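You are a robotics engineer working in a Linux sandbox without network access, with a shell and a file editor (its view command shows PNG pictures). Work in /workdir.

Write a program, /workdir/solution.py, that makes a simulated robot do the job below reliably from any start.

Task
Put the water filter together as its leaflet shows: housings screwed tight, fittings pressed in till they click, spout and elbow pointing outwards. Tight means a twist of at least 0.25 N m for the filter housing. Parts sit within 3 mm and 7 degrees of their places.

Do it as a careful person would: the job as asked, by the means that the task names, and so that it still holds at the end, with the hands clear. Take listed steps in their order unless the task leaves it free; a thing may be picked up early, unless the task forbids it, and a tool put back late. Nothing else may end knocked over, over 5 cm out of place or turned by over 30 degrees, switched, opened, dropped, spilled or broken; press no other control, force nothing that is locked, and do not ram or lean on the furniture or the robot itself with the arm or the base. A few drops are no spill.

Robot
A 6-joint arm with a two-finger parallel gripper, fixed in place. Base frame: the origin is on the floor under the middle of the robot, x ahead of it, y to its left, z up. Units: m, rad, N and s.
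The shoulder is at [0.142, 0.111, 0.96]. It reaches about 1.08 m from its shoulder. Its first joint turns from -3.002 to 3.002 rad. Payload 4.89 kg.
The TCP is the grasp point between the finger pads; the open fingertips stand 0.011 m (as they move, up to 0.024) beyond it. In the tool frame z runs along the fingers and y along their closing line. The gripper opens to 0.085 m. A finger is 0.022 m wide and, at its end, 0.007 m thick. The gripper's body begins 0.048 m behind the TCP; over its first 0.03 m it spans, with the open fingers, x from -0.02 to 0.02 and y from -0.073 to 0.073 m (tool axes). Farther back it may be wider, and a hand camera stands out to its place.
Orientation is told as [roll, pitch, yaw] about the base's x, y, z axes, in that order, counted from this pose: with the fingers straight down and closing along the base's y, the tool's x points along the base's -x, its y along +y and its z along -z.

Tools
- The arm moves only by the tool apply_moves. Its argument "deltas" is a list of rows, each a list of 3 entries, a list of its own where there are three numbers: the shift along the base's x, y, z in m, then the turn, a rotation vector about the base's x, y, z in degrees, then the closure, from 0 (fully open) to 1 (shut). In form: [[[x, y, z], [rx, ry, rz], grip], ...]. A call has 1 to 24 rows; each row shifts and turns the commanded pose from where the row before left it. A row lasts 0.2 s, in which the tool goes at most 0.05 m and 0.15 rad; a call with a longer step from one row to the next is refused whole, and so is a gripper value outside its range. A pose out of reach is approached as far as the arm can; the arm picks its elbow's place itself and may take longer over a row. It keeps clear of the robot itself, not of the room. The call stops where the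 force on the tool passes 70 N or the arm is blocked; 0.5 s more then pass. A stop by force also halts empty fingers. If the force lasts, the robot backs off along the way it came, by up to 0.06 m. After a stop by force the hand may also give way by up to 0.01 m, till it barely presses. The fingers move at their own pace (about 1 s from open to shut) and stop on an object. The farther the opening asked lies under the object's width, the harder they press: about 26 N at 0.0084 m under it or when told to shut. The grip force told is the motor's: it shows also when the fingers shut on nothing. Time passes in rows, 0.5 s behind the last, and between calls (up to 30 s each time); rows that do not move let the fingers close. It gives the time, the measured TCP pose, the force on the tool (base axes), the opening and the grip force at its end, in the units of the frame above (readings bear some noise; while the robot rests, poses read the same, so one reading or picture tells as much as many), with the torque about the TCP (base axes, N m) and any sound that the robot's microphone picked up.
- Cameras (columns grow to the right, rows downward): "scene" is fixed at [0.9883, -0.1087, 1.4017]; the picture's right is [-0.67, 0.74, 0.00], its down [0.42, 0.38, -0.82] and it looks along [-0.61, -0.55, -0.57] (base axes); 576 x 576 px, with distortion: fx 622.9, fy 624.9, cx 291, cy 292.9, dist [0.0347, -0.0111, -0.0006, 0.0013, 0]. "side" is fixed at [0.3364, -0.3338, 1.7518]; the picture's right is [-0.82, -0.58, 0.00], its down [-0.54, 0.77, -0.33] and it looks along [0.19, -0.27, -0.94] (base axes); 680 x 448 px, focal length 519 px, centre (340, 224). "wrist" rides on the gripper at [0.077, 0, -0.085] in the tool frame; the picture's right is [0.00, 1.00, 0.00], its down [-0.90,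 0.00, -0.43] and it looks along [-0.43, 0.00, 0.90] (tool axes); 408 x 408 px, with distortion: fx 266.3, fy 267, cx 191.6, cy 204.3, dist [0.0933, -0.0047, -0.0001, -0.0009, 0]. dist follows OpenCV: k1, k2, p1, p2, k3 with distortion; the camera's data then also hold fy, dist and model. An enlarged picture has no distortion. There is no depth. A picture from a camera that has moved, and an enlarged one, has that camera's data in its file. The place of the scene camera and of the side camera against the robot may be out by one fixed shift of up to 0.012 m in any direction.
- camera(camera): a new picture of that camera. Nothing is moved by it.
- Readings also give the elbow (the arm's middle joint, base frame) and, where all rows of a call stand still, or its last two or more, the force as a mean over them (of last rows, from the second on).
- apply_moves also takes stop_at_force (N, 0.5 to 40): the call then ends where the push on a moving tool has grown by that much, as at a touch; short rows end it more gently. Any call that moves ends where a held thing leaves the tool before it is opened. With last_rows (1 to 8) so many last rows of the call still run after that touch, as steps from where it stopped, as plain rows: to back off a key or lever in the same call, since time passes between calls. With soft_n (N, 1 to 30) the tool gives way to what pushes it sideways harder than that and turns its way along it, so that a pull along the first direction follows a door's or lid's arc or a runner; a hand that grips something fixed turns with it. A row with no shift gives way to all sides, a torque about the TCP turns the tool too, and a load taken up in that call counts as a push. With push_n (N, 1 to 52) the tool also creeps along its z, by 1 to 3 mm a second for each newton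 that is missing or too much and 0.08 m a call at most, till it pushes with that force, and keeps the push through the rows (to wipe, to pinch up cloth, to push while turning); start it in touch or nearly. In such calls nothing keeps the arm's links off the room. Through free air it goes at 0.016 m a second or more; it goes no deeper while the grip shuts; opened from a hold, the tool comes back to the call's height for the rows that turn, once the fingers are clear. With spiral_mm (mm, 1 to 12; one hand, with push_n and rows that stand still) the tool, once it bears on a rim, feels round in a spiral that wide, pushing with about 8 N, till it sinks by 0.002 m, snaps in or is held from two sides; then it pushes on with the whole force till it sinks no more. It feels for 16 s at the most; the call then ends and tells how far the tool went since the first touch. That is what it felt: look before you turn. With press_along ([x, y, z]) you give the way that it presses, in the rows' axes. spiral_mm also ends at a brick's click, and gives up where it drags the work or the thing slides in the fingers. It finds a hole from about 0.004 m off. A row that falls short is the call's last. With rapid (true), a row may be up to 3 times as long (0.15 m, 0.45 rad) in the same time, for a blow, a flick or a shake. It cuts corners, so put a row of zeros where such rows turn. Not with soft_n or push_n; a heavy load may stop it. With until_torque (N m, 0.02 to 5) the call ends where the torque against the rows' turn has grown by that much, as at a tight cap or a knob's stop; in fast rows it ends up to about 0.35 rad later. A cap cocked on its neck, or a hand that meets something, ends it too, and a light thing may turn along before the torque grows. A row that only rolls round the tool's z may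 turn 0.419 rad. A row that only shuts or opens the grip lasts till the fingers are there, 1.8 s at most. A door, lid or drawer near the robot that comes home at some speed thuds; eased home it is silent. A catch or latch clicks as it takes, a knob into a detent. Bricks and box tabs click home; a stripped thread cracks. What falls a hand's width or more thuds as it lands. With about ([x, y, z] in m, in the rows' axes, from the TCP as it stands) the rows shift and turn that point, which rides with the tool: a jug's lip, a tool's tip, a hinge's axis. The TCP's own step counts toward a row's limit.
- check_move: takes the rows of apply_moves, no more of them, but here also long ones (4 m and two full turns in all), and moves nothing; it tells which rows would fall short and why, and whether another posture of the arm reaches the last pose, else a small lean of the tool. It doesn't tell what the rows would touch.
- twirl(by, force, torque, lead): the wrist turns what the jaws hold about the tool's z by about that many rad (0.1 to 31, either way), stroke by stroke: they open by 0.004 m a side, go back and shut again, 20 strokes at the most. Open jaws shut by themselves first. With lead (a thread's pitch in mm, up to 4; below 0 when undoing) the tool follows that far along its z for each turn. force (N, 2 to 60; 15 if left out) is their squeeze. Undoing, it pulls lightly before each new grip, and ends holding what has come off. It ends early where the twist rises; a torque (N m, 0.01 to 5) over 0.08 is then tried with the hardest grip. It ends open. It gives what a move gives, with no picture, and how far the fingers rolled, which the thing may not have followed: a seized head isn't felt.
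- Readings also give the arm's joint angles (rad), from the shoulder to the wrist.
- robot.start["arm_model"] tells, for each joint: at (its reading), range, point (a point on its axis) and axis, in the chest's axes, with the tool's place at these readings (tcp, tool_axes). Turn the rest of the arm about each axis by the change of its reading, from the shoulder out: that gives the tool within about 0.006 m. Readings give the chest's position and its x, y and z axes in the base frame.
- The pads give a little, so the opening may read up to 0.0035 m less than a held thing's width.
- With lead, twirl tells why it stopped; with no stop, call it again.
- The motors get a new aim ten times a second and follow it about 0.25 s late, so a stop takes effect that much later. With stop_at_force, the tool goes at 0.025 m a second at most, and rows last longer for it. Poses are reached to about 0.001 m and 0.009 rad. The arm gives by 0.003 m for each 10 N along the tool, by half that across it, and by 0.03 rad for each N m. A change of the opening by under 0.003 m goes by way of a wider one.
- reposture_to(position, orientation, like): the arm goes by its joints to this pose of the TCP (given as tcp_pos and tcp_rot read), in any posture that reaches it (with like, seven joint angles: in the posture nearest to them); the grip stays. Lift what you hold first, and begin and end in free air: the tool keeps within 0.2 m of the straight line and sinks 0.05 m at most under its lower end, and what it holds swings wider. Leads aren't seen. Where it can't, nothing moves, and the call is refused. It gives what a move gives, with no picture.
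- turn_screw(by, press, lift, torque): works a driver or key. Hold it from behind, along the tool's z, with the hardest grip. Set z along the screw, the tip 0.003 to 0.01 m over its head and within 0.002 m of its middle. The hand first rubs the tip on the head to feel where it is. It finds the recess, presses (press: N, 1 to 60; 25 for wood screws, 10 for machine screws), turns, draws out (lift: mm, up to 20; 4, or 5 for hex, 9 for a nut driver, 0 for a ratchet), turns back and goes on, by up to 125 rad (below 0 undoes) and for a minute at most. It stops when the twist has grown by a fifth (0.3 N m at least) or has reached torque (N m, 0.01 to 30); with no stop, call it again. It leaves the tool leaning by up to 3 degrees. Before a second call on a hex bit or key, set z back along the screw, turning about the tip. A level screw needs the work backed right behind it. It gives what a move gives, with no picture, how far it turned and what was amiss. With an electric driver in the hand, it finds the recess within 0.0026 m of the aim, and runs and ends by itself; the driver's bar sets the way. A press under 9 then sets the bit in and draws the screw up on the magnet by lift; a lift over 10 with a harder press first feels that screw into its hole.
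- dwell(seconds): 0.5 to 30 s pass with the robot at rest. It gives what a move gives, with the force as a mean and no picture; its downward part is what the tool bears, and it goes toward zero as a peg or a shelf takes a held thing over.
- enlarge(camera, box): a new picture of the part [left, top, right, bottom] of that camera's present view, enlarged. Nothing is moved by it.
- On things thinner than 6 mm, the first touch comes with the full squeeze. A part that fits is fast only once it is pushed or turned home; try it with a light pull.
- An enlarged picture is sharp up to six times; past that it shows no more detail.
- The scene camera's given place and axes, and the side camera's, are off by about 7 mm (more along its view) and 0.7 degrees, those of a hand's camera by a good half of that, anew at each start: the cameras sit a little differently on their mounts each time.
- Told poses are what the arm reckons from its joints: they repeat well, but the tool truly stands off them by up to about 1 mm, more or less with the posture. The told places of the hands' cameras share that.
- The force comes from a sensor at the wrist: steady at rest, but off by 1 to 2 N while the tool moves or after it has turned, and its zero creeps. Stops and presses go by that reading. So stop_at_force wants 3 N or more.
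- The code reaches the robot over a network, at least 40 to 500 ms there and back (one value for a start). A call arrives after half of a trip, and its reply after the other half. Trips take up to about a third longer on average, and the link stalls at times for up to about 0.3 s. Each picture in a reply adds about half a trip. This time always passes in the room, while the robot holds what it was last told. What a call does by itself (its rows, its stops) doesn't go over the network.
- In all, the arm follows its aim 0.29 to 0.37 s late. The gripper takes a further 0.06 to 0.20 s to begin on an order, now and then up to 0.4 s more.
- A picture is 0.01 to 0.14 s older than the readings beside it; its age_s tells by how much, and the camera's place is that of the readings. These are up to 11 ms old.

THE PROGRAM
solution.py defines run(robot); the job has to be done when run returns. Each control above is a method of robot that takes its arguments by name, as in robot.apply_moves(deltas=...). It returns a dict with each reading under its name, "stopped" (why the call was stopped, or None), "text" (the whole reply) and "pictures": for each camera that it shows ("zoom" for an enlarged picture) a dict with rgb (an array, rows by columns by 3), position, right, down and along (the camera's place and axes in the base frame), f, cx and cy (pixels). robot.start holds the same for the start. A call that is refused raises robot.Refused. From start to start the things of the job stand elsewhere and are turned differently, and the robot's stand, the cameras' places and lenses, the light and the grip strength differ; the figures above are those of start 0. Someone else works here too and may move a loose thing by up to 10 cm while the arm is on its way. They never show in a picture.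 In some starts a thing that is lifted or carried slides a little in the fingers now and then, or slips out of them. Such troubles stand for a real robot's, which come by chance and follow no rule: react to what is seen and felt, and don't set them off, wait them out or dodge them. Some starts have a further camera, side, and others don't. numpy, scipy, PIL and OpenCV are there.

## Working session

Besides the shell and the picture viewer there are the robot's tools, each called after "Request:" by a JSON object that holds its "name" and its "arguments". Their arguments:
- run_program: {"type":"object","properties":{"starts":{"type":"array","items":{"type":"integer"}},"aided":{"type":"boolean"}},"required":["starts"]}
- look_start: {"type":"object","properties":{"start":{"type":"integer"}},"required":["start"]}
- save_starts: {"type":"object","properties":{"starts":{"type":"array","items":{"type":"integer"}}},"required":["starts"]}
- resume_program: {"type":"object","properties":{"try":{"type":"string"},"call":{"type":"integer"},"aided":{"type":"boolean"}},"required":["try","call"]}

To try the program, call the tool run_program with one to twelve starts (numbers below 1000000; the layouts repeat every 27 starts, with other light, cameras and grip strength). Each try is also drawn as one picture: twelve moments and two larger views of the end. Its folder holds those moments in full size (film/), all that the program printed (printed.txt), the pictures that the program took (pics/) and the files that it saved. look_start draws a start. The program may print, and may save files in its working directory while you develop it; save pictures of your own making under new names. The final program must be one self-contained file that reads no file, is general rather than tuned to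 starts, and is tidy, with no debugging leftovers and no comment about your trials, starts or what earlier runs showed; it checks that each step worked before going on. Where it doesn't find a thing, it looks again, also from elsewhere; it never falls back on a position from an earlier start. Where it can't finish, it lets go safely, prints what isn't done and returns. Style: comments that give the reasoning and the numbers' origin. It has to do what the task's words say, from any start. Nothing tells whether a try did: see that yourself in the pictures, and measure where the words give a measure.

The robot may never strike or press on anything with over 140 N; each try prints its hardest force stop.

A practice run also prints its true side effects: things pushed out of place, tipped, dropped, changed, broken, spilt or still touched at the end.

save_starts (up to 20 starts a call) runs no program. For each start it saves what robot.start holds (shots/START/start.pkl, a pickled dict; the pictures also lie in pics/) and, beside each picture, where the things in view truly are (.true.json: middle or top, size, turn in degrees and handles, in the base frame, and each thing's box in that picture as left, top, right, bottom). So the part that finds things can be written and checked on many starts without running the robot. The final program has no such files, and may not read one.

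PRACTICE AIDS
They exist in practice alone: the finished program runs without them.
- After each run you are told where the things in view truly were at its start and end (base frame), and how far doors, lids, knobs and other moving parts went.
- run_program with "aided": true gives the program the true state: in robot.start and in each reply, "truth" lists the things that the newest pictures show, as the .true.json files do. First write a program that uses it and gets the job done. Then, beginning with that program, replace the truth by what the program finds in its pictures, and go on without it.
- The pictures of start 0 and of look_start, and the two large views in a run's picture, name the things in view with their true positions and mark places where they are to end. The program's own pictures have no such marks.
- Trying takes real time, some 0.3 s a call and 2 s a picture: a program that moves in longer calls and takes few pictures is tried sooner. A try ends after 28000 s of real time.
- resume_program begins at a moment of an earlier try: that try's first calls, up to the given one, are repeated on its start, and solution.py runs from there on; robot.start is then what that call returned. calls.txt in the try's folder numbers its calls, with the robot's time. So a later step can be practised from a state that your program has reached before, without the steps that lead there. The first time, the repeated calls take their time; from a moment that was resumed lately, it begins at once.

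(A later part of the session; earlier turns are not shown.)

```bash
cd /workdir/dev; cat p2_vision.py
```

```text
# --------------------------------------------------------------------------
# Vision
# --------------------------------------------------------------------------

# Hue range in degrees and saturation range of each paint under white light.
PAINTS = {'red': (-18, 11, 0.45, 1), 'orange': (11, 36, 0.52, 1), 'yellow': (33, 66, 0.45, 1),
          'green': (85, 170, 0.25, 1), 'sky': (190, 217, 0.42, 1), 'blue': (214, 245, 0.45, 1),
          'wood': (15, 50, 0.15, 0.7), 'glass': (150, 240, 0.04, 0.55)}


def step(value, edge, width):
    """A soft comparison: 0 well under the edge, 1 well over it."""
    return np.clip(0.5 + (value - edge) / width, 0, 1)


def sample(image, pixels):
    """Bilinear values at pixels of shape (n, m, 2); 0 outside the picture."""
    return cv2.remap(image, pixels.astype(np.float32), None, cv2.INTER_LINEAR)


def colour_slopes(rgb):
    """Squared colour gradient as (cos, sin) of its doubled direction, so that an
    edge counts whichever side is brighter. Logarithms make an edge as strong in
    the hand's shadow as in the light."""
    log = np.log(rgb.astype(np.float32) + 15)
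    colour = np.dstack([0.8 * log.mean(axis=2), log[..., 0] - log[..., 1], log[..., 2] - log[..., 1]])
    gx, gy = cv2.Sobel(colour, -1, 1, 0) / 8, cv2.Sobel(colour, -1, 0, 1) / 8
    return np.dstack([(gx * gx - gy * gy).sum(axis=2), 2 * (gx * gy).sum(axis=2)])


class View:
    """An undistorted picture with its camera. `mount` corrects the told camera
    pose, `gains` undo the colour cast and `hand` lists solids that block the view."""

    def __init__(self, picture, mount=np.eye(4), gains=(1, 1, 1), hand=()):
        left, _, right = np.linalg.svd(np.column_stack(
            [picture['right'], picture['down'], picture['along']]))
        self.told = frame(picture['position'])
        self.told[:3, :3] = left @ right
        self.rgb, self.f = picture['rgb'], picture['f']
        self.middle = np.array([picture['cx'], picture['cy']])
        if 'dist' in picture:
            lens = np.array([[self.f, 0, picture['cx']], [0, picture['fy'], picture['cy']], [0, 0, 1]])
            plain = lens.copy()
            plain[1, 1] = self.f
            self.rgb = cv2.undistort(self.rgb, lens, np.asarray(picture['dist'], float), None, plain)
        self.size = np.array(self.rgb.shape[1::-1])
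        self.hand = list(hand)
        self.correct(mount, gains)

    def correct(self, mount, gains):
        self.pose = self.told @ mount
        self.eye, self.axes = self.pose[:3, 3], self.pose[:3, :3]
        self.gains, self.masks = np.asarray(gains, np.float32), {}

    def project(self, points):
        local = (points - self.eye) @ self.axes
        return self.middle + self.f * local[..., :2] / np.maximum(local[..., 2:], 1e-3)

    def inside(self, pixels, margin=4):
        return np.all((pixels > margin) & (pixels < self.size - 1 - margin), axis=-1)

    def on_level(self, pixels, z):
        """Where the rays of pixels meet the height z."""
        plane = (np.asarray(pixels) - self.middle) / self.f
        rays = np.concatenate([plane, np.ones(plane.shape[:-1] + (1,))], -1) @ self.axes.T
        return self.eye + rays * (z - self.eye[2]) / np.minimum(rays[..., 2:], -1e-3)

    def scale(self, point):
        """Pixels per metre at a point."""
        return self.f / max((point - self.eye) @ self.axes[:, 2], 1e-3)

    def paint(self, name):
        """How well each pixel agrees with a paint, from 0 to 1."""
        if 'hsv' not in self.masks:
            smooth = cv2.GaussianBlur(self.rgb.astype(np.float32), (0, 0), 0.9)
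            self.masks['hsv'] = cv2.cvtColor((smooth + 3) * self.gains, cv2.COLOR_RGB2HSV)
            self.masks['glare'] = step(smooth.max(axis=2), 240, 20)
        if name not in self.masks:
            hue, saturation, value = cv2.split(self.masks['hsv'])
            level = value / np.median(value)  # the exposure differs from picture to picture
            if name == 'black':
                mask = step(-level, -0.75, 0.4) * step(-saturation, -0.45, 0.2)
            elif name == 'white':
                mask = step(level, 0.5, 0.3) * step(-saturation, -0.2, 0.12)
            elif name == 'steel':
                mask = step(-saturation, -0.35, 0.2)
            else:
                first, last, pale, deep = PAINTS[name]
                # Glare clips the strongest channel: it pales a paint and turns orange yellowish.
                pale = pale * (1 - 0.45 * self.masks['glare'])
                last = last + 12 * (name == 'orange') * self.masks['glare']
                away = np.abs((hue - (first + last) / 2 + 180) % 360 - 180)
                mask = (step(-away, (first - last) / 2, 6) * step(saturation, pale, pale / 3)
                        * step(-saturation, -deep - 0.05, 0.1))
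            self.masks[name] = mask.astype(np.float32)
        return self.masks[name]

    @cached_property
    def free(self):
        """1 where the hand does not block the picture."""
        mask = np.zeros(self.rgb.shape[:2], np.float32)
        mask[3:-3, 3:-3] = 1
        for solid, pose in self.hand:
            hull = cv2.convexHull(self.project(place(pose, solid.points)).astype(np.int32))
            cv2.fillConvexPoly(mask, hull, 0)
        return mask

    @cached_property
    def slopes(self):
        return colour_slopes(cv2.GaussianBlur(self.rgb.astype(np.float32), (0, 0), 0.7))

    @cached_property
    def grain(self):
        """The gradient that an edge must exceed to stand out from the noise."""
        return max(0.025, 2.5 * math.sqrt(np.median(norm(self.slopes, axis=2))))

    @cached_property
    def lines(self):
        """Edge directions with all clear edges equally strong, spread a little."""
        even = self.slopes / (norm(self.slopes, axis=2, keepdims=True) + self.grain ** 2)
        return cv2.GaussianBlur(even.astype(np.float32), (0, 0), 1.0)

    def edges(self, pixels, normals, reach):
        """Offset along the normals to the likeliest edge, and its weight in 0..1."""
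        offsets = np.arange(-reach - 1, reach + 1.1, 0.5)
        slopes = sample(self.slopes, pixels[:, None] + offsets[None, :, None] * normals[:, None])
        along = np.sqrt(np.maximum(0, np.einsum('ijk,ik->ij', slopes, doubled(normals))))
        peak = along[:, 2:-2] * (along[:, 2:-2] >= np.maximum(along[:, 1:-3], along[:, 3:-1]))
        best = 2 + np.argmax(peak * np.exp(-(offsets[2:-2] / reach) ** 2), axis=1)
        rows = np.arange(len(pixels))
        before, top, after = along[rows, best - 2], along[rows, best], along[rows, best + 2]
        fine = np.clip(0.5 * (after - before) / np.maximum(2 * top - before - after, 1e-9), -0.5, 0.5)
        strength = peak[rows, best - 2] ** 2
        return offsets[best] + fine, strength / (strength + self.grain ** 2)


def mosaic(tiles):
    """One picture from enlarged tiles that were taken at one pose, the top left first."""
    first, last = tiles[0], tiles[-1]
    middle = np.array([first['cx'], first['cy']])
    size = middle + (last['rgb'].shape[0] - np.array([last['cx'], last['cy']])) * first['f'] / last['f']
    rgb = np.zeros((int(size[1]), int(size[0]), 3), np.uint8)
    for tile in tiles:
        zoom = first['f'] / tile['f']
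        warp = np.column_stack([zoom * np.eye(2), middle - zoom * np.array([tile['cx'], tile['cy']])])
        cv2.warpAffine(tile['rgb'], warp, rgb.shape[1::-1], rgb, borderMode=cv2.BORDER_TRANSPARENT)
    return dict(first, rgb=rgb)


def doubled(normals):
    return np.column_stack([normals[:, 0] ** 2 - normals[:, 1] ** 2,
                            2 * normals[:, 0] * normals[:, 1]])


def posed(things):
    return [(solid, thing.pose) for thing in things if thing.pose is not None
            for solid in thing.kind.solids]


def hidden(eye, points, solids, beyond=0.0):
    """Which points lie behind one of the (solid, pose) pairs, seen from the eye.
    Solids are shrunk by 0.4 mm so that they do not hide their own surface. With
    `beyond`, a solid up to that far behind a point counts as well."""
    length = norm(points - eye, axis=1)
    rays = (points - eye) / length[:, None]
    covered = np.zeros(len(points), bool)
    for solid, pose in solids:
        to_centre = place(pose, solid.centre) - eye
        near = to_centre @ to_centre - (rays @ to_centre) ** 2 < solid.radius ** 2
        near &= ~covered
        if solid.bore or not near.any():
            continue
        normals = solid.planes[:, :3] @ pose[:3, :3].T
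        outside = normals @ (eye - pose[:3, 3]) + solid.planes[:, 3] + 0.4 * MM
        rate = rays[near] @ normals.T
        cross = -outside / np.where(np.abs(rate) < 1e-9, 1e-9, rate)
        enter = np.where(rate < 0, cross, 0).max(axis=1)
        leave = np.where(rate >= 0, cross, np.inf).min(axis=1)
        covered[near] = (enter < leave) & (enter < length[near] + beyond)
    return covered


def outline(view, kind, pose, others=()):
    """The visible points of a thing's outline and marks, with their normals in
    the picture, and the share of them that is neither covered nor out of frame."""
    loops = []
    # The base's plate is left out: its bevel, foot and shadow look all alike.
    for solid in kind.solids[kind is BASE:]:
        points = place(pose, solid.points)
        loops.append(points[cv2.convexHull(view.project(points).astype(np.float32),
                                           returnPoints=False).ravel()])
    rims = len(loops)
    loops += [place(pose, mark) for mark in kind.marks]
    spacing = max(2.0, view.scale(place(pose, kind.centre)) * min(kind.radius, 0.06) / 20)
    found, normals, is_mark = [], [], []
    for index, loop in enumerate(loops):
        loop = np.vstack([loop, loop[:1]])
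        sides = np.diff(view.project(loop), axis=0)
        lengths = np.maximum(norm(sides, axis=1), 1e-9)
        ends = np.cumsum(lengths)
        spots = np.arange(spacing / 2, ends[-1], max(spacing, ends[-1] / 200))
        side = np.searchsorted(ends, spots)
        part = ((ends[side] - spots) / lengths[side])[:, None]
        found.append(loop[side] * part + loop[side + 1] * (1 - part))
        normals.append(sides[side, ::-1] * (1, -1) / lengths[side, None])
        is_mark.append(np.full(len(spots), index >= rims))
    points, normals, is_mark = np.vstack(found), np.vstack(normals), np.concatenate(is_mark)
    # Where two solids of a small part overlap, their paint leaves no edge.
    own = [(solid, pose) for solid in kind.solids]
    keep = ~hidden(view.eye, points, own)
    if kind is not BASE:
        rim = keep & ~is_mark
        keep[rim] = ~hidden(view.eye, points[rim], own, beyond=0.05)
    points, normals = points[keep], normals[keep]
    seen = view.inside(view.project(points))
    seen[seen] = ~hidden(view.eye, points[seen], view.hand + list(others))
    return points[seen], normals[seen], seen.mean() if len(seen) else 0.0


def paint_match(view, kind, pose, others=()):
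    """The mean agreement of the thing's visible skin with its paints."""
    solids = [(solid, pose) for solid in kind.solids] + view.hand + list(others)
    points = place(pose, np.vstack([skin for _, skin in kind.dabs]))
    pixels = view.project(points)
    seen = view.inside(pixels) & ~hidden(view.eye, points, solids)
    paints = np.concatenate([[paint] * len(skin) for paint, skin in kind.dabs])
    shares = [sample(view.paint(paint), pixels[seen & (paints == paint)][None]).mean()
              for paint in sorted(set(paints[seen]))]
    return np.mean(shares) if shares else 0.5


def edge_match(view, kind, pose, others=()):
    """How well a thing's outline lies on a view's edges (0..1), and how much of it shows."""
    points, normals, share = outline(view, kind, pose, others)
    if len(points) < 10:
        return 0.0, 0.0
    offset, weight = view.edges(view.project(points), normals, 2.5)
    slack = 1.0 + 0.3 * MM * view.scale(points.mean(axis=0))
    return np.mean(weight * np.exp(-(offset / slack) ** 2)) / kind.clarity, share


def match(view, kind, pose, others=()):
    """As edge_match, but the paint has to agree as well."""
    edges, share = edge_match(view, kind, pose, others)
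    return edges * min(1.0, 0.15 + 1.2 * paint_match(view, kind, pose, others)), share


def support(views, kind, pose, others=()):
    """The match over several views, each weighted by how much it shows. It is
    lowered where all together show little, since a few edges match by chance."""
    scores, shares = np.array([match(view, kind, pose, others) for view in views]).T
    weights = shares ** 2 + 1e-9
    return scores @ weights / weights.sum() * min(1.0, shares.sum() / 0.7)


def edge_equations(view, kind, pose, others, reach):
    """For each outline point: where it is, how its offset in the picture grows
    with a shift in space, that offset to the nearest edge, and a weight."""
    points, normals, _ = outline(view, kind, pose, others)
    if len(points) < 10:
        return np.zeros((0, 3)), np.zeros((0, 3)), np.zeros(0), np.zeros(0)
    pixels = view.project(points)
    offset, weight = view.edges(pixels, normals, reach)
    depth = (points - view.eye) @ view.axes[:, 2]
    lean = -np.sum(normals * (pixels - view.middle), axis=1) / view.f
    gradient = np.column_stack([normals, lean]) @ view.axes.T * (view.f / depth)[:, None]
    # Neighbouring points err alike: a view counts as 40 points of 0.7 px at most.
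    return points, gradient, offset, weight * min(1.0, 40 / len(points)) / 0.7 ** 2


def solve(rows, offsets, weights, sigma, so_far, reach):
    """Robust least squares with a prior of the given sigma about the start."""
    prior = np.diag(1 / np.square(sigma))
    change = np.zeros(len(sigma))
    for limit in (reach, reach / 2, reach / 3, reach / 3):
        scaled = rows.T * (weights / (1 + ((offsets - rows @ change) / max(limit, 0.7)) ** 2) ** 2)
        change = np.linalg.solve(scaled @ rows + prior, scaled @ offsets - prior @ so_far)
    return change


# Freedom of a fit: standard deviations of shifts along and turns about x, y, z.
FIXED = 1e-6
ON_FLAT = (10 * MM, 10 * MM, FIXED, FIXED, FIXED, 20 * DEG)
PROPPED = (10 * MM, 10 * MM, 3 * MM, 10 * DEG, 10 * DEG, 20 * DEG)
LEANING = (3 * MM, 3 * MM, 0.5 * MM, 2 * DEG, 2 * DEG, 20 * DEG)
SEATED = (0.2 * MM, 0.2 * MM, 5 * MM, 1 * DEG, 1 * DEG, 10 * DEG)
FREE = (10 * MM, 10 * MM, 10 * MM, 20 * DEG, 20 * DEG, 20 * DEG)


def refine(views, kind, pose, sigma, others=(), reaches=(4, 3, 2), axes=np.eye(3), pivot=None):
    """Move a pose until its outline lies on the views' edges. `sigma` holds along
    `axes`, and turns are about the point `pivot` of the thing."""
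    so_far = np.zeros(6)
    for reach in reaches:
        about = place(pose, kind.centre if pivot is None else pivot)
        parts = [edge_equations(view, kind, pose, others, reach) for view in views]
        points, gradient, offsets, weights = (np.concatenate(part) for part in zip(*parts))
        rows = np.hstack([gradient @ axes, np.cross(points - about, gradient) @ axes])
        change = solve(rows, offsets, weights, sigma, so_far, reach)
        so_far += change
        pose = twist(axes @ change[:3], axes @ change[3:], about) @ pose
    return pose


def slide(view, kind, pose, span, others=(), level=True):
    """Try the outline at all shifts up to `span` in the picture. Returns the best
    score and the pose moved there, on its level or else square to the view."""
    points, normals, share = outline(view, kind, pose, others)
    if len(points) < 10 or share < 0.2:
        return 0.0, pose
    every = max(1, len(points) // 90)
    pixels, direction = view.project(points[::every]), doubled(normals[::every])
    centre = place(pose, kind.centre)
    far = int(min(60, span * view.scale(centre))) + 1
    lines = cv2.copyMakeBorder(view.lines, far, far, far, far, cv2.BORDER_CONSTANT)
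    scores = sum(lines[y:y + 2 * far + 1, x:x + 2 * far + 1] @ way.astype(np.float32)
                 for (x, y), way in zip(pixels.round().astype(int), direction)) / len(pixels)
    row, column = np.unravel_index(np.argmax(scores), scores.shape)
    shift = np.array([column - far, row - far])
    if level:
        move = view.on_level(view.project(centre) + shift, centre[2]) - centre
    else:
        move = view.axes[:, :2] @ shift / view.scale(centre)
    return scores[row, column], shifted(pose, move)


def calibrate(views, base, others=()):
    """Fit the hand camera's error on its mount together with the base's pose.
    Views at several turns of the wrist tell the two apart. The priors are the
    task's figures for the hand camera: about 4 mm, more along its view, and
    0.4 degrees."""
    sigma = (4 * MM, 4 * MM, 8 * MM) + (0.5 * DEG,) * 3 + (20 * MM, 20 * MM, 5 * DEG)
    mount, so_far, sightings = np.eye(4), np.zeros(9), []
    # Each view first finds the base by itself, since they may disagree by 1 cm.
    for view in views:
        seen_at = refine([view], BASE, slide(view, BASE, base, 15 * MM, others)[1], FREE, others,
                         (6, 4, 3, 2))
        score, share = match(view, BASE, seen_at, others)
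        if score > 0.4 and share > 0.4:
            sightings.append((view, inv(view.pose) @ seen_at))
    if len(sightings) < 3:
        raise Trouble('saw too little of the base to calibrate the camera')
    for number, reach in enumerate((8, 8, 3, 2, 2)):
        rows, offsets, weights = [], [], []
        for view, from_camera in sightings:
            view.correct(mount, view.gains)
            seen_at = view.pose @ from_camera if number < 2 else base
            points, gradient, offset, weight = edge_equations(view, BASE, seen_at, others, min(reach, 3))
            wanted = place(base @ inv(seen_at), points)
            offsets.append(offset + np.sum(gradient * (points - wanted), axis=1))
            weights.append(weight)
            rows.append(np.hstack([-gradient @ view.axes,
                                   -np.cross(points - view.eye, gradient) @ view.axes,
                                   gradient[:, :2], np.cross(points - base[:3, 3], gradient)[:, 2:]]))
        change = solve(np.vstack(rows), np.concatenate(offsets), np.concatenate(weights),
                       sigma, so_far, reach)
        so_far += change
        mount = mount @ twist(change[:3], change[3:6])
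        base = twist((*change[6:8], 0), (0, 0, change[8]), base[:3, 3]) @ base
    return mount, base


def white_gains(views, base):
    """Colour gains that make the base's plate grey, from its unclipped pixels."""
    spots = place(base, lattice(range(-125, 126, 10), (-12, -4, 56, 62), (PLATE_TOP,)))
    colours = np.vstack([sample(view.rgb, view.project(spots)[None])[0] for view in views]) * 1.0
    colours = colours[(colours.max(axis=1) < 245) & (colours.min(axis=1) > 60)]
    if len(colours) < 20:
        return np.ones(3)
    return 1 / np.median(colours / colours.mean(axis=1, keepdims=True), axis=0)


def blobs(view, mask, z, least, most):
    """Middles, at the height z, of a mask's patches with an area in least..most."""
    _, _, stats, middles = cv2.connectedComponentsWithStats((mask > 0.5).astype(np.uint8))
    spots = view.on_level(middles[1:], z)
    return [spot for spot, area in zip(spots, stats[1:, cv2.CC_STAT_AREA])
            if area > 8 and least < area / view.scale(spot) ** 2 < most]


def find_base(view):
    """The base's pose from its yellow and green discs, or None. The discs cover
    about 9 cm2 each, less when seen aslant, and stand 176 mm apart."""
    level = TABLE + NECK_TOP * MM
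    best, found = 0.3, None
    for yellow, green in itertools.product(blobs(view, view.paint('yellow'), level, 1.5e-4, 16e-4),
                                           blobs(view, view.paint('green'), level, 1.5e-4, 16e-4)):
        if abs(norm(green - yellow) - 176 * MM) < 18 * MM:
            pose = frame((yellow + green) / 2, heading(green - yellow)) @ at_mm(0, -27, -NECK_TOP)
            pose = refine([view], BASE, slide(view, BASE, pose, 8 * MM)[1], ON_FLAT)
            score = match(view, BASE, refine([view], BASE, pose, FREE))[0]
            if score > best:
                best, found = score, pose
    return found


@lru_cache(maxsize=None)
def stencil(kind, rest):
    """A resting thing from above: the height at which most of its edges lie, the
    points and normals of those edges, and (paint, points) pairs."""
    above = View({'rgb': np.zeros((1200, 1200, 3), np.uint8), 'f': 4000, 'cx': 600, 'cy': 600,
                  'position': 1.5 * UP, 'right': (1, 0, 0), 'down': (0, -1, 0), 'along': -UP})
    pose = kind.rests[rest]
    points, normals, _ = outline(above, kind, pose)
    height = np.quantile(points[:, 2], 0.6, method='nearest')
    level = np.abs(points[:, 2] - height) < 10 * MM
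    dabs = {}
    for paint, skin in kind.dabs:
        skin = place(pose, skin)
        shows = ~hidden(above.eye, skin, posed([Thing(kind, pose)])) & (skin[:, 2] > height - 10 * MM)
        dabs.setdefault(paint, []).extend(skin[shows])
    return (height, points[level], normals[level] * (1, -1),
            [(paint, np.array(skin)) for paint, skin in dabs.items() if skin])


class Plan:
    """Several views merged into one from straight above, for a first search.
    Only what lies at the height asked for agrees between the views."""

    def __init__(self, views, pose, half_x, half_y, cell=2 * MM):
        self.views, self.pose, self.cell = views, pose, cell
        x, y = np.meshgrid(np.arange(-half_x, half_x, cell), np.arange(-half_y, half_y, cell))
        self.spots = place(pose, np.dstack([x, y, np.zeros_like(x)]))

    def layers(self, height):
        """For each view, where the cells at that height appear and how much each
        counts: not at all behind the fingers, and less when seen aslant."""
        points = self.spots + height * UP
        for view in self.views:
            pixels = view.project(points).astype(np.float32)
            steep = unit(view.eye - points)[..., 2].astype(np.float32)
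            yield view, pixels, sample(view.free, pixels) * steep ** 8

    def merge(self, height, paints):
        """Edge directions (as in View.lines) and paint agreements at a height."""
        lines, agreements, weights = 0.0, 0.0, 1e-3
        for view, pixels, weight in self.layers(height):
            shrink = max(0.5, 0.4 * self.cell * view.scale(self.pose[:3, 3]))
            slopes = colour_slopes(sample(cv2.GaussianBlur(view.rgb, (0, 0), shrink), pixels))
            even = slopes / (norm(slopes, axis=2, keepdims=True) + view.grain ** 2)
            lines = lines + weight[..., None] * even
            agreements = agreements + weight * np.array([sample(view.paint(paint), pixels) for paint in paints])
            weights = weights + weight
        return cv2.GaussianBlur(lines / weights[..., None], (0, 0), 0.6), agreements / weights

    def correlate(self, field, points, values):
        """For each cell, the mean of `values` times the field at `points` about it."""
        cells = np.round(points[:, :2] / self.cell).astype(int)
        reach = np.abs(cells).max()
        kernel = np.zeros((2 * reach + 1,) * 2, np.float32)
        np.add.at(kernel, (cells[:, 1] + reach, cells[:, 0] + reach), values / len(points))
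        return cv2.filter2D(np.ascontiguousarray(field, np.float32), -1, kernel, borderType=cv2.BORDER_CONSTANT)

    def seeds(self, kind, rest, count):
        """The likeliest poses of a thing in one of its rests."""
        height, points, normals, dabs = stencil(kind, rest)
        lines, agreements = self.merge(height, [paint for paint, _ in dabs])
        upright = kind.is_round and abs(kind.rests[rest][2, 2]) > 0.99
        steps = 1 if upright else int(np.clip(kind.radius / (1.5 * MM), 18, 48))
        best, yaws = np.zeros(lines.shape[:2], np.float32), np.zeros(lines.shape[:2])
        for yaw in np.arange(steps) * 2 * math.pi / steps:
            turn = frame(yaw=yaw)
            ways = doubled(normals @ turn[:2, :2].T)
            edges = sum(self.correlate(lines[..., k], place(turn, points), ways[:, k]) for k in (0, 1))
            paint = np.mean([self.correlate(agreement, place(turn, skin), 1.0)
                             for agreement, (_, skin) in zip(agreements, dabs)], axis=0)
            scores = (np.maximum(edges, 0) + 0.1) * (paint + 0.1)
            yaws[scores > best] = yaw
            best = np.maximum(best, scores)
        found, least = [], max(0.06, 0.25 * best.max())
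        while len(found) < count and best.max() > least:
            row, column = np.unravel_index(np.argmax(best), best.shape)
            yaw = heading(self.pose[:3, 0]) + yaws[row, column]
            found.append(frame(self.spots[row, column], yaw) @ kind.rests[rest])
            cv2.circle(best, (int(column), int(row)), int(0.6 * kind.radius / self.cell), 0, -1)
        return found


def find_rack(views, base):
    """The rack's pose, with +y towards the base, or None. It is found by its row
    of dark holes, 52 mm apart, since its wood is much like the bench's."""
    pitch, best, found = 52 * MM, 0.4, None
    for view in views:
        grey = cv2.GaussianBlur(view.rgb.mean(axis=2).astype(np.float32), (0, 0), 0.9)
        size = int(22 * MM * view.scale(base[:3, 3]))
        pits = grey < 0.75 * cv2.morphologyEx(grey, cv2.MORPH_CLOSE, np.ones((size, size)))
        spots = np.reshape(blobs(view, pits, TABLE + RACK_TOP * MM, 0.3e-4, 2.5e-4), (-1, 3))
        rows = {}
        for first, second in itertools.combinations(spots, 2):
            if abs(norm(second - first) - pitch) < 3 * MM:
                x, y, _ = place(inv(frame(first, heading(second - first))), spots).T
                count = np.round(x / pitch)
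                in_row = (np.hypot(x - count * pitch, y) < 4 * MM) & (np.abs(count) < 7)
                if in_row.sum() >= 4:
                    rows[tuple(np.flatnonzero(in_row))] = spots[in_row][np.argsort(x[in_row])]
        for row in sorted(rows.values(), key=len)[-4:]:
            along = frame(row[0] - RACK_TOP * MM * UP, heading(row[-1] - row[0]))
            for missing in range(7 - round(norm(row[-1] - row[0]) / pitch)):
                pose = along @ at_mm(156 - 52 * missing, 0)
                if place(inv(pose), base[:3, 3])[1] < 0:
                    pose = pose @ frame(yaw=math.pi)
                pose = refine([view], RACK, pose, ON_FLAT)
                score = match(view, RACK, pose)[0]
                if score > best:
                    best, found = score, pose
    return found
```

```bash
cd /workdir/dev; cat p3_arm.py
```

```text
# --------------------------------------------------------------------------
# The hand and the arm
# --------------------------------------------------------------------------

FULL_OPEN = 0.0853
DOWN = np.diag([-1.0, 1.0, -1.0, 1.0])  # the tool's axes with the fingers straight down
# The hand camera in the tool frame, as the task gives it: its columns are the
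# picture's right, its down and its line of sight.
CAMERA = frame((0.077, 0, -0.0844), pitch=-25.44 * DEG) @ frame(yaw=90 * DEG)
PAD_HALF, PAD_LENGTH = 11 * MM, 37.5 * MM
# Two lamps hang on the wall over the leaflet. To the touch each is a ball of 0.175 m,
# to which 0.035 m are added because their place is reckoned from the rack's.
LAMP_AT, LAMP_RADIUS = (-0.21, 0.555, 0.56), 0.21


def fingertip(opening):
    """How far the fingertips stand beyond the TCP. They swing on links of 57 mm,
    from 24 mm when shut to 11 mm when open."""
    return 24 * MM - (57 * MM - math.sqrt((57 * MM) ** 2 - (opening / 2 - 5.5 * MM) ** 2))


def finger_pieces(opening):
    """Corner points (mm) of one finger, and the (y, z) ends of its two links."""
    inner, tip = opening / 2 / MM, fingertip(opening) / MM
    driver = (np.interp(opening, (0, 0.043, 0.085), (55, 63, 64)),
              np.interp(opening, (0, 0.043, 0.085), (-64, -74, -86)))
    knuckle, heel = (inner + 6, tip - 43), (inner + 21, tip - 50)
    return inner, tip, [(knuckle, (12.7, -78), 13), (heel, driver, 7), (knuckle, heel, 7)]


@lru_cache(maxsize=None)
def hand_balls(opening):
    """The hand as balls (x, y, z, radius) in the tool frame, measured from
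    pictures. The bulky pieces carry a margin of 3 mm in their radius."""
    inner, tip, links = finger_pieces(opening)
    across = (-11, -5.5, 0, 5.5, 11)
    pieces = [(lattice(across, (inner, inner + 7.5), tip - np.arange(0, 38, 6.2)), 0),
              (lattice(across, (inner + 13.5,), tip - np.arange(6, 44, 6.2)), 0)]
    for start, end, half in links:
        pieces += [(lattice((-half, 0, half), (y,), (z,)), 8)
                   for y, z in np.linspace(start, end, 3 if start[1] - end[1] < 10 else 6)]
    pieces += [(points * (1, -1, 1), radius) for points, radius in pieces]
    pieces += [(lattice((-12, 0, 12), (-16, -8, 0, 8, 16), (-53,)), 4),  # palm
               (lattice((-10, 10), (-30, 30), (-70, -84)), 12),
               (circle(30, -105, count=12), 11),
               (lattice((0,), (0,), range(-135, -261, -25)), 43),  # body and flange
               (lattice((-54, -42), (-16, 0, 16), (-86, -103, -120)), 6),  # cable box
               (lattice((50, 62), (0,), (-108,)), 11),  # camera and its bracket
               (place(CAMERA, lattice((-11, 0, 11), (-11, 0, 11), (-24, -12, -1))), 6)]
    return np.vstack([np.column_stack([points, np.full(len(points), radius * MM)])
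                      for points, radius in pieces])


@lru_cache(maxsize=None)
def sweep(width, play):
    """The hand's balls both when it grips that width and when it is open by the play."""
    return np.unique(np.vstack([hand_balls(width), hand_balls(width + 2 * play)]), axis=0)


@lru_cache(maxsize=None)
def hand_solids(opening):
    """The fingers and their links as solids, for what they hide from the camera."""
    inner, tip, links = finger_pieces(opening)
    pieces = [lattice((-12, 12), (inner + 0.5, inner + 14), (tip + 1, tip - 45))]
    pieces += [np.vstack([lattice((-half - 7, half + 7), (y - 6, y + 7), (z - 7, z + 7))
                          for y, z in (start, end)]) for start, end, half in links]
    return [Solid(points * (1, side, 1)) for points in pieces for side in (1, -1)]


class Linkage:
    """Closed-form kinematics of the arm, in the posture that it starts in: three
    parallel joints in an upright plane, then two wrist joints."""

    def __init__(self, start):
        model = start['arm_model']
        points = np.array(model['point']) + start['chest position']
        side, forward = np.array(model['axis'][1]), -np.array(model['axis'][5])
        tcp = np.add(model['tcp'], start['chest position'])
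        self.shoulder = points[0]
        flat = [point - side * ((point - points[0]) @ side) for point in points]
        self.upper, self.fore = norm(flat[3] - flat[1]), norm(flat[4] - flat[3])
        self.offset = (points[5] - points[0]) @ side
        self.neck = (points[6] - points[5]) @ forward
        self.hand = (tcp - points[5]) @ np.array(model['tool_axes'])[:, 2]
        self.limits = np.delete(np.array(model['range']), 2, axis=0) + (0.08, -0.08)
        # check_move reports the robot's own body beyond these, and the hand meeting the
        # forearm. A straighter elbow gives way too easily, and the wrist is singular at 0.
        self.limits[[0, 2, 4]] = (-1.8, 1.9), (0.2, 2.45), (0.35, 2.5)
        self.lamp = None

    def joints(self, pose):
        """The joint angles for a tool pose, or None if it is out of reach."""
        along = pose[:3, 2]
        wrist = pose[:3, 3] - self.hand * along - self.shoulder
        distance = math.hypot(wrist[0], wrist[1])
        if distance < 0.25:
            return None
        pan = heading(wrist) - math.asin(self.offset / distance)
        c, s = math.cos(pan), math.sin(pan)
        ahead, aside = along[0] * c + along[1] * s, along[1] * c - along[0] * s
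        pitch = math.atan2(-ahead, -along[2])
        x = wrist[0] * c + wrist[1] * s - self.neck * math.cos(pitch)
        z = wrist[2] + self.neck * math.sin(pitch)
        bend = (x * x + z * z - self.upper ** 2 - self.fore ** 2) / (2 * self.upper * self.fore)
        if abs(bend) > 1:
            return None
        elbow = math.acos(bend)
        lift = math.atan2(x, z) - math.atan2(self.fore * math.sin(elbow), self.upper + self.fore * bend)
        neck = np.array([c * math.cos(pitch), s * math.cos(pitch), -math.sin(pitch)])
        roll = math.atan2(neck @ pose[:3, 1], -neck @ pose[:3, 0])
        return np.array([pan, lift, elbow, lift + elbow - pitch, math.acos(aside), roll])

    def margin(self, pose, angles):
        """How far a posture lies inside its limits. The upper arm also meets the body when
        it leans back, the sooner the more it is turned left; and the wrist and the hand,
        as balls of 0.09 m, have to keep off the lamps, which reach upwards from `lamp`."""
        if angles is None:
            return -math.inf
        margins = [(angles - self.limits[:, 0]).min(), (self.limits[:, 1] - angles).min(),
                   angles[1] + 0.42 - 0.22 * max(0.0, angles[0])]
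        if self.lamp is not None:
            for back in (0.085, self.hand):
                x, y, z = pose[:3, 3] - back * pose[:3, 2] - self.lamp
                margins.append(math.hypot(x, y, min(z, 0)) - LAMP_RADIUS - 0.09)
        return min(margins)

    def allowed(self, pose, least=0.0):
        """As joints(), but None also where the margin is under `least`."""
        angles = self.joints(pose)
        return angles if self.margin(pose, angles) >= least else None

    def skeleton(self, angles):
        """The elbow, the forearm's end, the wrist's first bend, and two axes."""
        pan, lift, elbow, wrist = angles[:4]
        ahead = np.array([math.cos(pan), math.sin(pan), 0])
        side = np.array([-ahead[1], ahead[0], 0])
        joint = self.shoulder + self.upper * (ahead * math.sin(lift) + UP * math.cos(lift))
        end = joint + self.fore * (ahead * math.sin(lift + elbow) + UP * math.cos(lift + elbow))
        neck = ahead * math.cos(lift + elbow - wrist) - UP * math.sin(lift + elbow - wrist)
        return joint, end, end + self.offset * side, side, neck

    def pose(self, angles):
        _, _, bend, side, neck = self.skeleton(angles)
        along = side * math.cos(angles[4]) - np.cross(neck, side) * math.sin(angles[4])
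        across = np.cross(neck, along) * math.sin(angles[5]) - neck * math.cos(angles[5])
        pose = frame(bend + self.neck * neck + self.hand * along)
        pose[:3, :3] = np.column_stack([across, np.cross(along, across), along])
        return pose

    def balls(self, angles):
        """The forearm and wrist as balls: links of 40 mm radius, with 12 mm to spare."""
        joint, end, bend, side, neck = self.skeleton(angles)
        points = np.vstack([np.linspace(joint, end, 9), np.linspace(end - 0.015 * side, bend, 5),
                            np.linspace(bend - 0.012 * neck, bend + self.neck * neck, 4)])
        return np.column_stack([points, np.full(len(points), 52 * MM)])


class Obstacles:
    """Things on the bench as upright columns with rounded box footprints. Nothing
    overhangs in this model, so a pose that is free stays free when raised."""

    def __init__(self):
        self.rows, self.owners = [], []

    def add(self, pose, half_x, half_y, radius, top, bore=0.0, owner=None):
        yaw = heading(pose[:3, 0])
        self.rows.append((pose[0, 3], pose[1, 3], math.cos(yaw), math.sin(yaw),
                          half_x, half_y, radius, top, bore))
        self.owners.append(owner)

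    def add_thing(self, thing):
        for solid in thing.kind.solids:
            points = place(thing.pose, solid.points)
            top = points[:, 2].max()
            if solid.axis is not None and abs(thing.pose[2, :3] @ solid.axis) > 0.98:
                middle = place(thing.pose, solid.centre)
                radius = norm((points - middle)[:, :2], axis=1).max()
                self.add(frame(middle), 0, 0, radius, top, solid.bore, thing)
            else:
                (x, y), size, angle = cv2.minAreaRect((points[:, :2] / MM).astype(np.float32))
                self.add(at_mm(x, y, yaw=angle * DEG), size[0] * MM / 2, size[1] * MM / 2, 0, top,
                         owner=thing)

    @cached_property
    def table(self):
        return np.array(self.rows, np.float32).reshape(-1, 9)

    def gaps(self, balls):
        """The least distance of the balls from each column, up to 40 mm."""
        x, y, _, _, half_x, half_y, radius, top, _ = self.table.T
        low = (balls[:, :3] - balls[:, 3:]).min(axis=0) - 40 * MM
        high = (balls[:, :3] + balls[:, 3:]).max(axis=0) + 40 * MM
        size = np.hypot(half_x, half_y) + radius
        near = ((top > low[2]) & (x + size > low[0]) & (x - size < high[0])
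                & (y + size > low[1]) & (y - size < high[1]))
        gaps = np.full(len(top), 40 * MM)
        if near.any():
            x, y, cos, sin, half_x, half_y, radius, top, bore = self.table[near].T[:, :, None]
            balls = balls.astype(np.float32)
            dx, dy = balls[:, 0] - x, balls[:, 1] - y
            u, v = np.abs(dx * cos + dy * sin) - half_x, np.abs(dy * cos - dx * sin) - half_y
            out = np.hypot(np.maximum(u, 0), np.maximum(v, 0)) + np.minimum(np.maximum(u, v), 0)
            out = np.where(bore > 0, np.maximum(out - radius, bore - out), out - radius)
            over = balls[:, 2] - top
            distance = (np.hypot(np.maximum(out, 0), np.maximum(over, 0))
                        + np.minimum(np.maximum(out, over), 0) - balls[:, 3])
            gaps[near] = np.minimum(distance.min(axis=1), 40 * MM)
        return gaps

    def gap(self, balls):
        return self.gaps(balls).min(initial=40 * MM)


def moved_balls(pose, balls):
    return np.column_stack([place(pose, balls[:, :3]), balls[:, 3]])


def over_table(balls):
    return (balls[:, 2] - balls[:, 3]).min() - TABLE


class Arm:
    """Moves the robot and keeps track of the tool's pose.

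    The tool follows commanded steps more closely (0.3 mm) than its readings
    tell (0.5 mm), so the pose is the sum of the steps, set right by each hand
    picture, whose camera pose is the finest reading there is."""

    def __init__(self, robot):
        self.robot, self.reply = robot, robot.start
        self.linkage = Linkage(robot.start)
        self.pose = self.measured()
        self.closure = 0.0
        self.mount, self.gains = np.eye(4), np.ones(3)
        self.heard = ''

    def measured(self):
        pose = frame(self.reply['tcp_pos'])
        pose[:3, :3] = Rotation.from_euler('xyz', self.reply['tcp_rot']).as_matrix()
        return pose @ DOWN

    @property
    def opening(self):
        return round(self.reply['opening'], 3)

    def take(self, reply):
        """Note a reply and return why its call ended early, or None. After a stop
        the arm's own aim is where it stands."""
        self.reply = reply
        self.heard += ' ' + str(reply.get('heard', ''))
        stopped = reply['stopped'] or ('out of reach' if 'out of reach' in reply['text'] else None)
        if stopped:
            self.pose = self.measured()
        return stopped

    def follow(self, poses, **options):
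        """Go through the poses, a row each. Returns why it stopped, or None."""
        for first in range(0, len(poses), 24):
            rows = []
            for pose in poses[first:first + 24]:
                rows.append([(pose[:3, 3] - self.pose[:3, 3]).tolist(),
                             (turn_between(self.pose, pose) / DEG).tolist(), self.closure])
                self.pose = pose
            stopped = self.take(self.robot.apply_moves(deltas=rows, **options))
            if stopped:
                return stopped
        return None

    @staticmethod
    def line(start, end, stride=40 * MM):
        """Rows along a straight line, within the limits of 0.05 m and 0.15 rad."""
        shift, turn = end[:3, 3] - start[:3, 3], turn_between(start, end)
        count = math.ceil(max(norm(shift) / stride, norm(turn) / 0.148, 0.5))
        return [twist(shift * k / count, turn * k / count, start[:3, 3]) @ start
                for k in range(1, count + 1)]

    def swing(self, first, last):
        """Rows along a straight line in joint space, which never leaves the reach."""
        count = 1
        while True:
            poses = [self.linkage.pose(angles) for angles in np.linspace(first, last, count + 1)]
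            worst = max(max(norm(b[:3, 3] - a[:3, 3]) / 0.047, norm(turn_between(a, b)) / 0.142)
                        for a, b in zip(poses, poses[1:]))
            if worst <= 1:
                return poses[1:]
            count = max(count + 1, int(count * worst))

    def move(self, pose, stride=40 * MM):
        stopped = self.follow(self.line(self.pose, pose, stride))
        if stopped:
            raise Trouble(stopped)

    def feel(self, pose, force, stride=2 * MM):
        """Go straight towards a pose until the push grows by `force`; True if it did.
        The arm stops 0.25 s late, which adds about 4 N for each millimetre of stride."""
        return bool(self.follow(self.line(self.pose, pose, stride) + [pose] * 2, stop_at_force=force))

    def set_opening(self, opening):
        """Set the opening that the fingers go to with the next rows."""
        self.closure = float(np.clip(1 - opening / FULL_OPEN, 0, 1))

    def fingers(self, opening):
        self.set_opening(opening)
        self.follow([self.pose])

    def body(self, pose, angles, load):
        """Balls of the hand with its load, and of the arm."""
        return moved_balls(pose, load), self.linkage.balls(angles)

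    def raised(self, pose, z):
        """The pose at the height z and its joint angles, moved in or out as far as
        the arm's reach needs it."""
        linkage = self.linkage
        inwards = unit((linkage.shoulder - pose[:3, 3]) * (1, 1, 0))
        least = np.clip(linkage.margin(pose, linkage.joints(pose)), -1, 0) - 0.01
        for pull in sorted(np.arange(-15, 21) * 10 * MM, key=abs):
            high = shifted(pose, (z - pose[2, 3]) * UP + pull * inwards)
            angles = linkage.allowed(high, least)
            if angles is not None:
                return high, angles
        return None, None

    def route(self, goal, obstacles, load, wary=None):
        """Rows that go up, across and down to the goal, no higher than it takes to
        keep 15 mm from everything, or None. `wary` holds further obstacles that
        count only on the way across."""
        def gap(pose, *sets):
            angles = self.linkage.allowed(pose, least)
            if angles is None:
                return -1.0
            hand, arm = self.body(pose, angles, load)
            return min(over_table(hand), *(found.gap(balls) for found in sets for balls in (hand, arm)))

        def upright_or_free(low, high):
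            return (norm((high - low)[:2, 3]) < 1 * MM
                    or all(gap(pose, obstacles) > min(8 * MM, gap(low, obstacles))
                           for pose in self.line(low, high, 15 * MM)))

        start = self.pose
        # The ends may lie a little outside the limits; the way between them no farther.
        margins = [self.linkage.margin(end, self.linkage.joints(end)) for end in (start, goal)]
        least = np.clip(min(margins), -1, 0) - 0.02
        for z in np.arange(min(start[2, 3], goal[2, 3]), 1.25, 15 * MM):
            (rise, first), (drop, last) = (self.raised(end, max(z, end[2, 3])) for end in (start, goal))
            if rise is None or drop is None:
                continue
            across = self.swing(first, last)
            checks = [rise, drop] + [self.linkage.pose(angles)
                                     for angles in np.linspace(first, last, 2 * len(across) + 1)]
            if (all(gap(pose, obstacles, wary or obstacles) >= 15 * MM for pose in checks)
                    and upright_or_free(start, rise) and upright_or_free(goal, drop)):
                # Rows of rest keep the lagging arm from cutting corners, and let it settle.
                up = self.line(start, rise) + [rise] if rise[2, 3] - start[2, 3] > 2 * MM else []
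                down = [drop] + self.line(drop, goal) if drop[2, 3] - goal[2, 3] > 2 * MM else []
                rows = (up + across + down)[:-1] + [goal] * 3
                return [pose for a, b in zip([start] + rows, rows) for pose in self.line(a, b, 0.0495)]
        return None

    def enlarged(self, x, y, half):
        box = [int(x - half), int(y - half), int(x + half), int(y + half)]
        return self.robot.enlarge(camera='wrist', box=box)['pictures']['zoom']

    def picture(self, target=None, span=None):
        """A hand picture `span` wide about a target. With no span it is the whole
        view, pieced together from four enlarged quarters for their finer detail."""
        lens = self.robot.start['pictures']['wrist']
        size = lens['rgb'].shape[0]
        if span is None:
            half = size // 4 + 3
            picture = mosaic([self.enlarged(x, y, half) for x in (half, size - half) for y in (half, size - half)])
        else:
            local = place(inv(self.pose @ CAMERA @ self.mount), target)
            middle = np.array([lens['cx'], lens['cy']]) + lens['f'] * local[:2] / local[2]
            half = int(np.clip(lens['f'] * span / local[2], size / 6, size) / 2)
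            picture = self.enlarged(*np.clip(middle, half, size - half).astype(int), half)
        view = View(picture, self.mount, self.gains)
        self.pose = view.told @ inv(CAMERA)
        view.hand = [(solid, self.pose) for solid in hand_solids(self.opening)]
        return view
```

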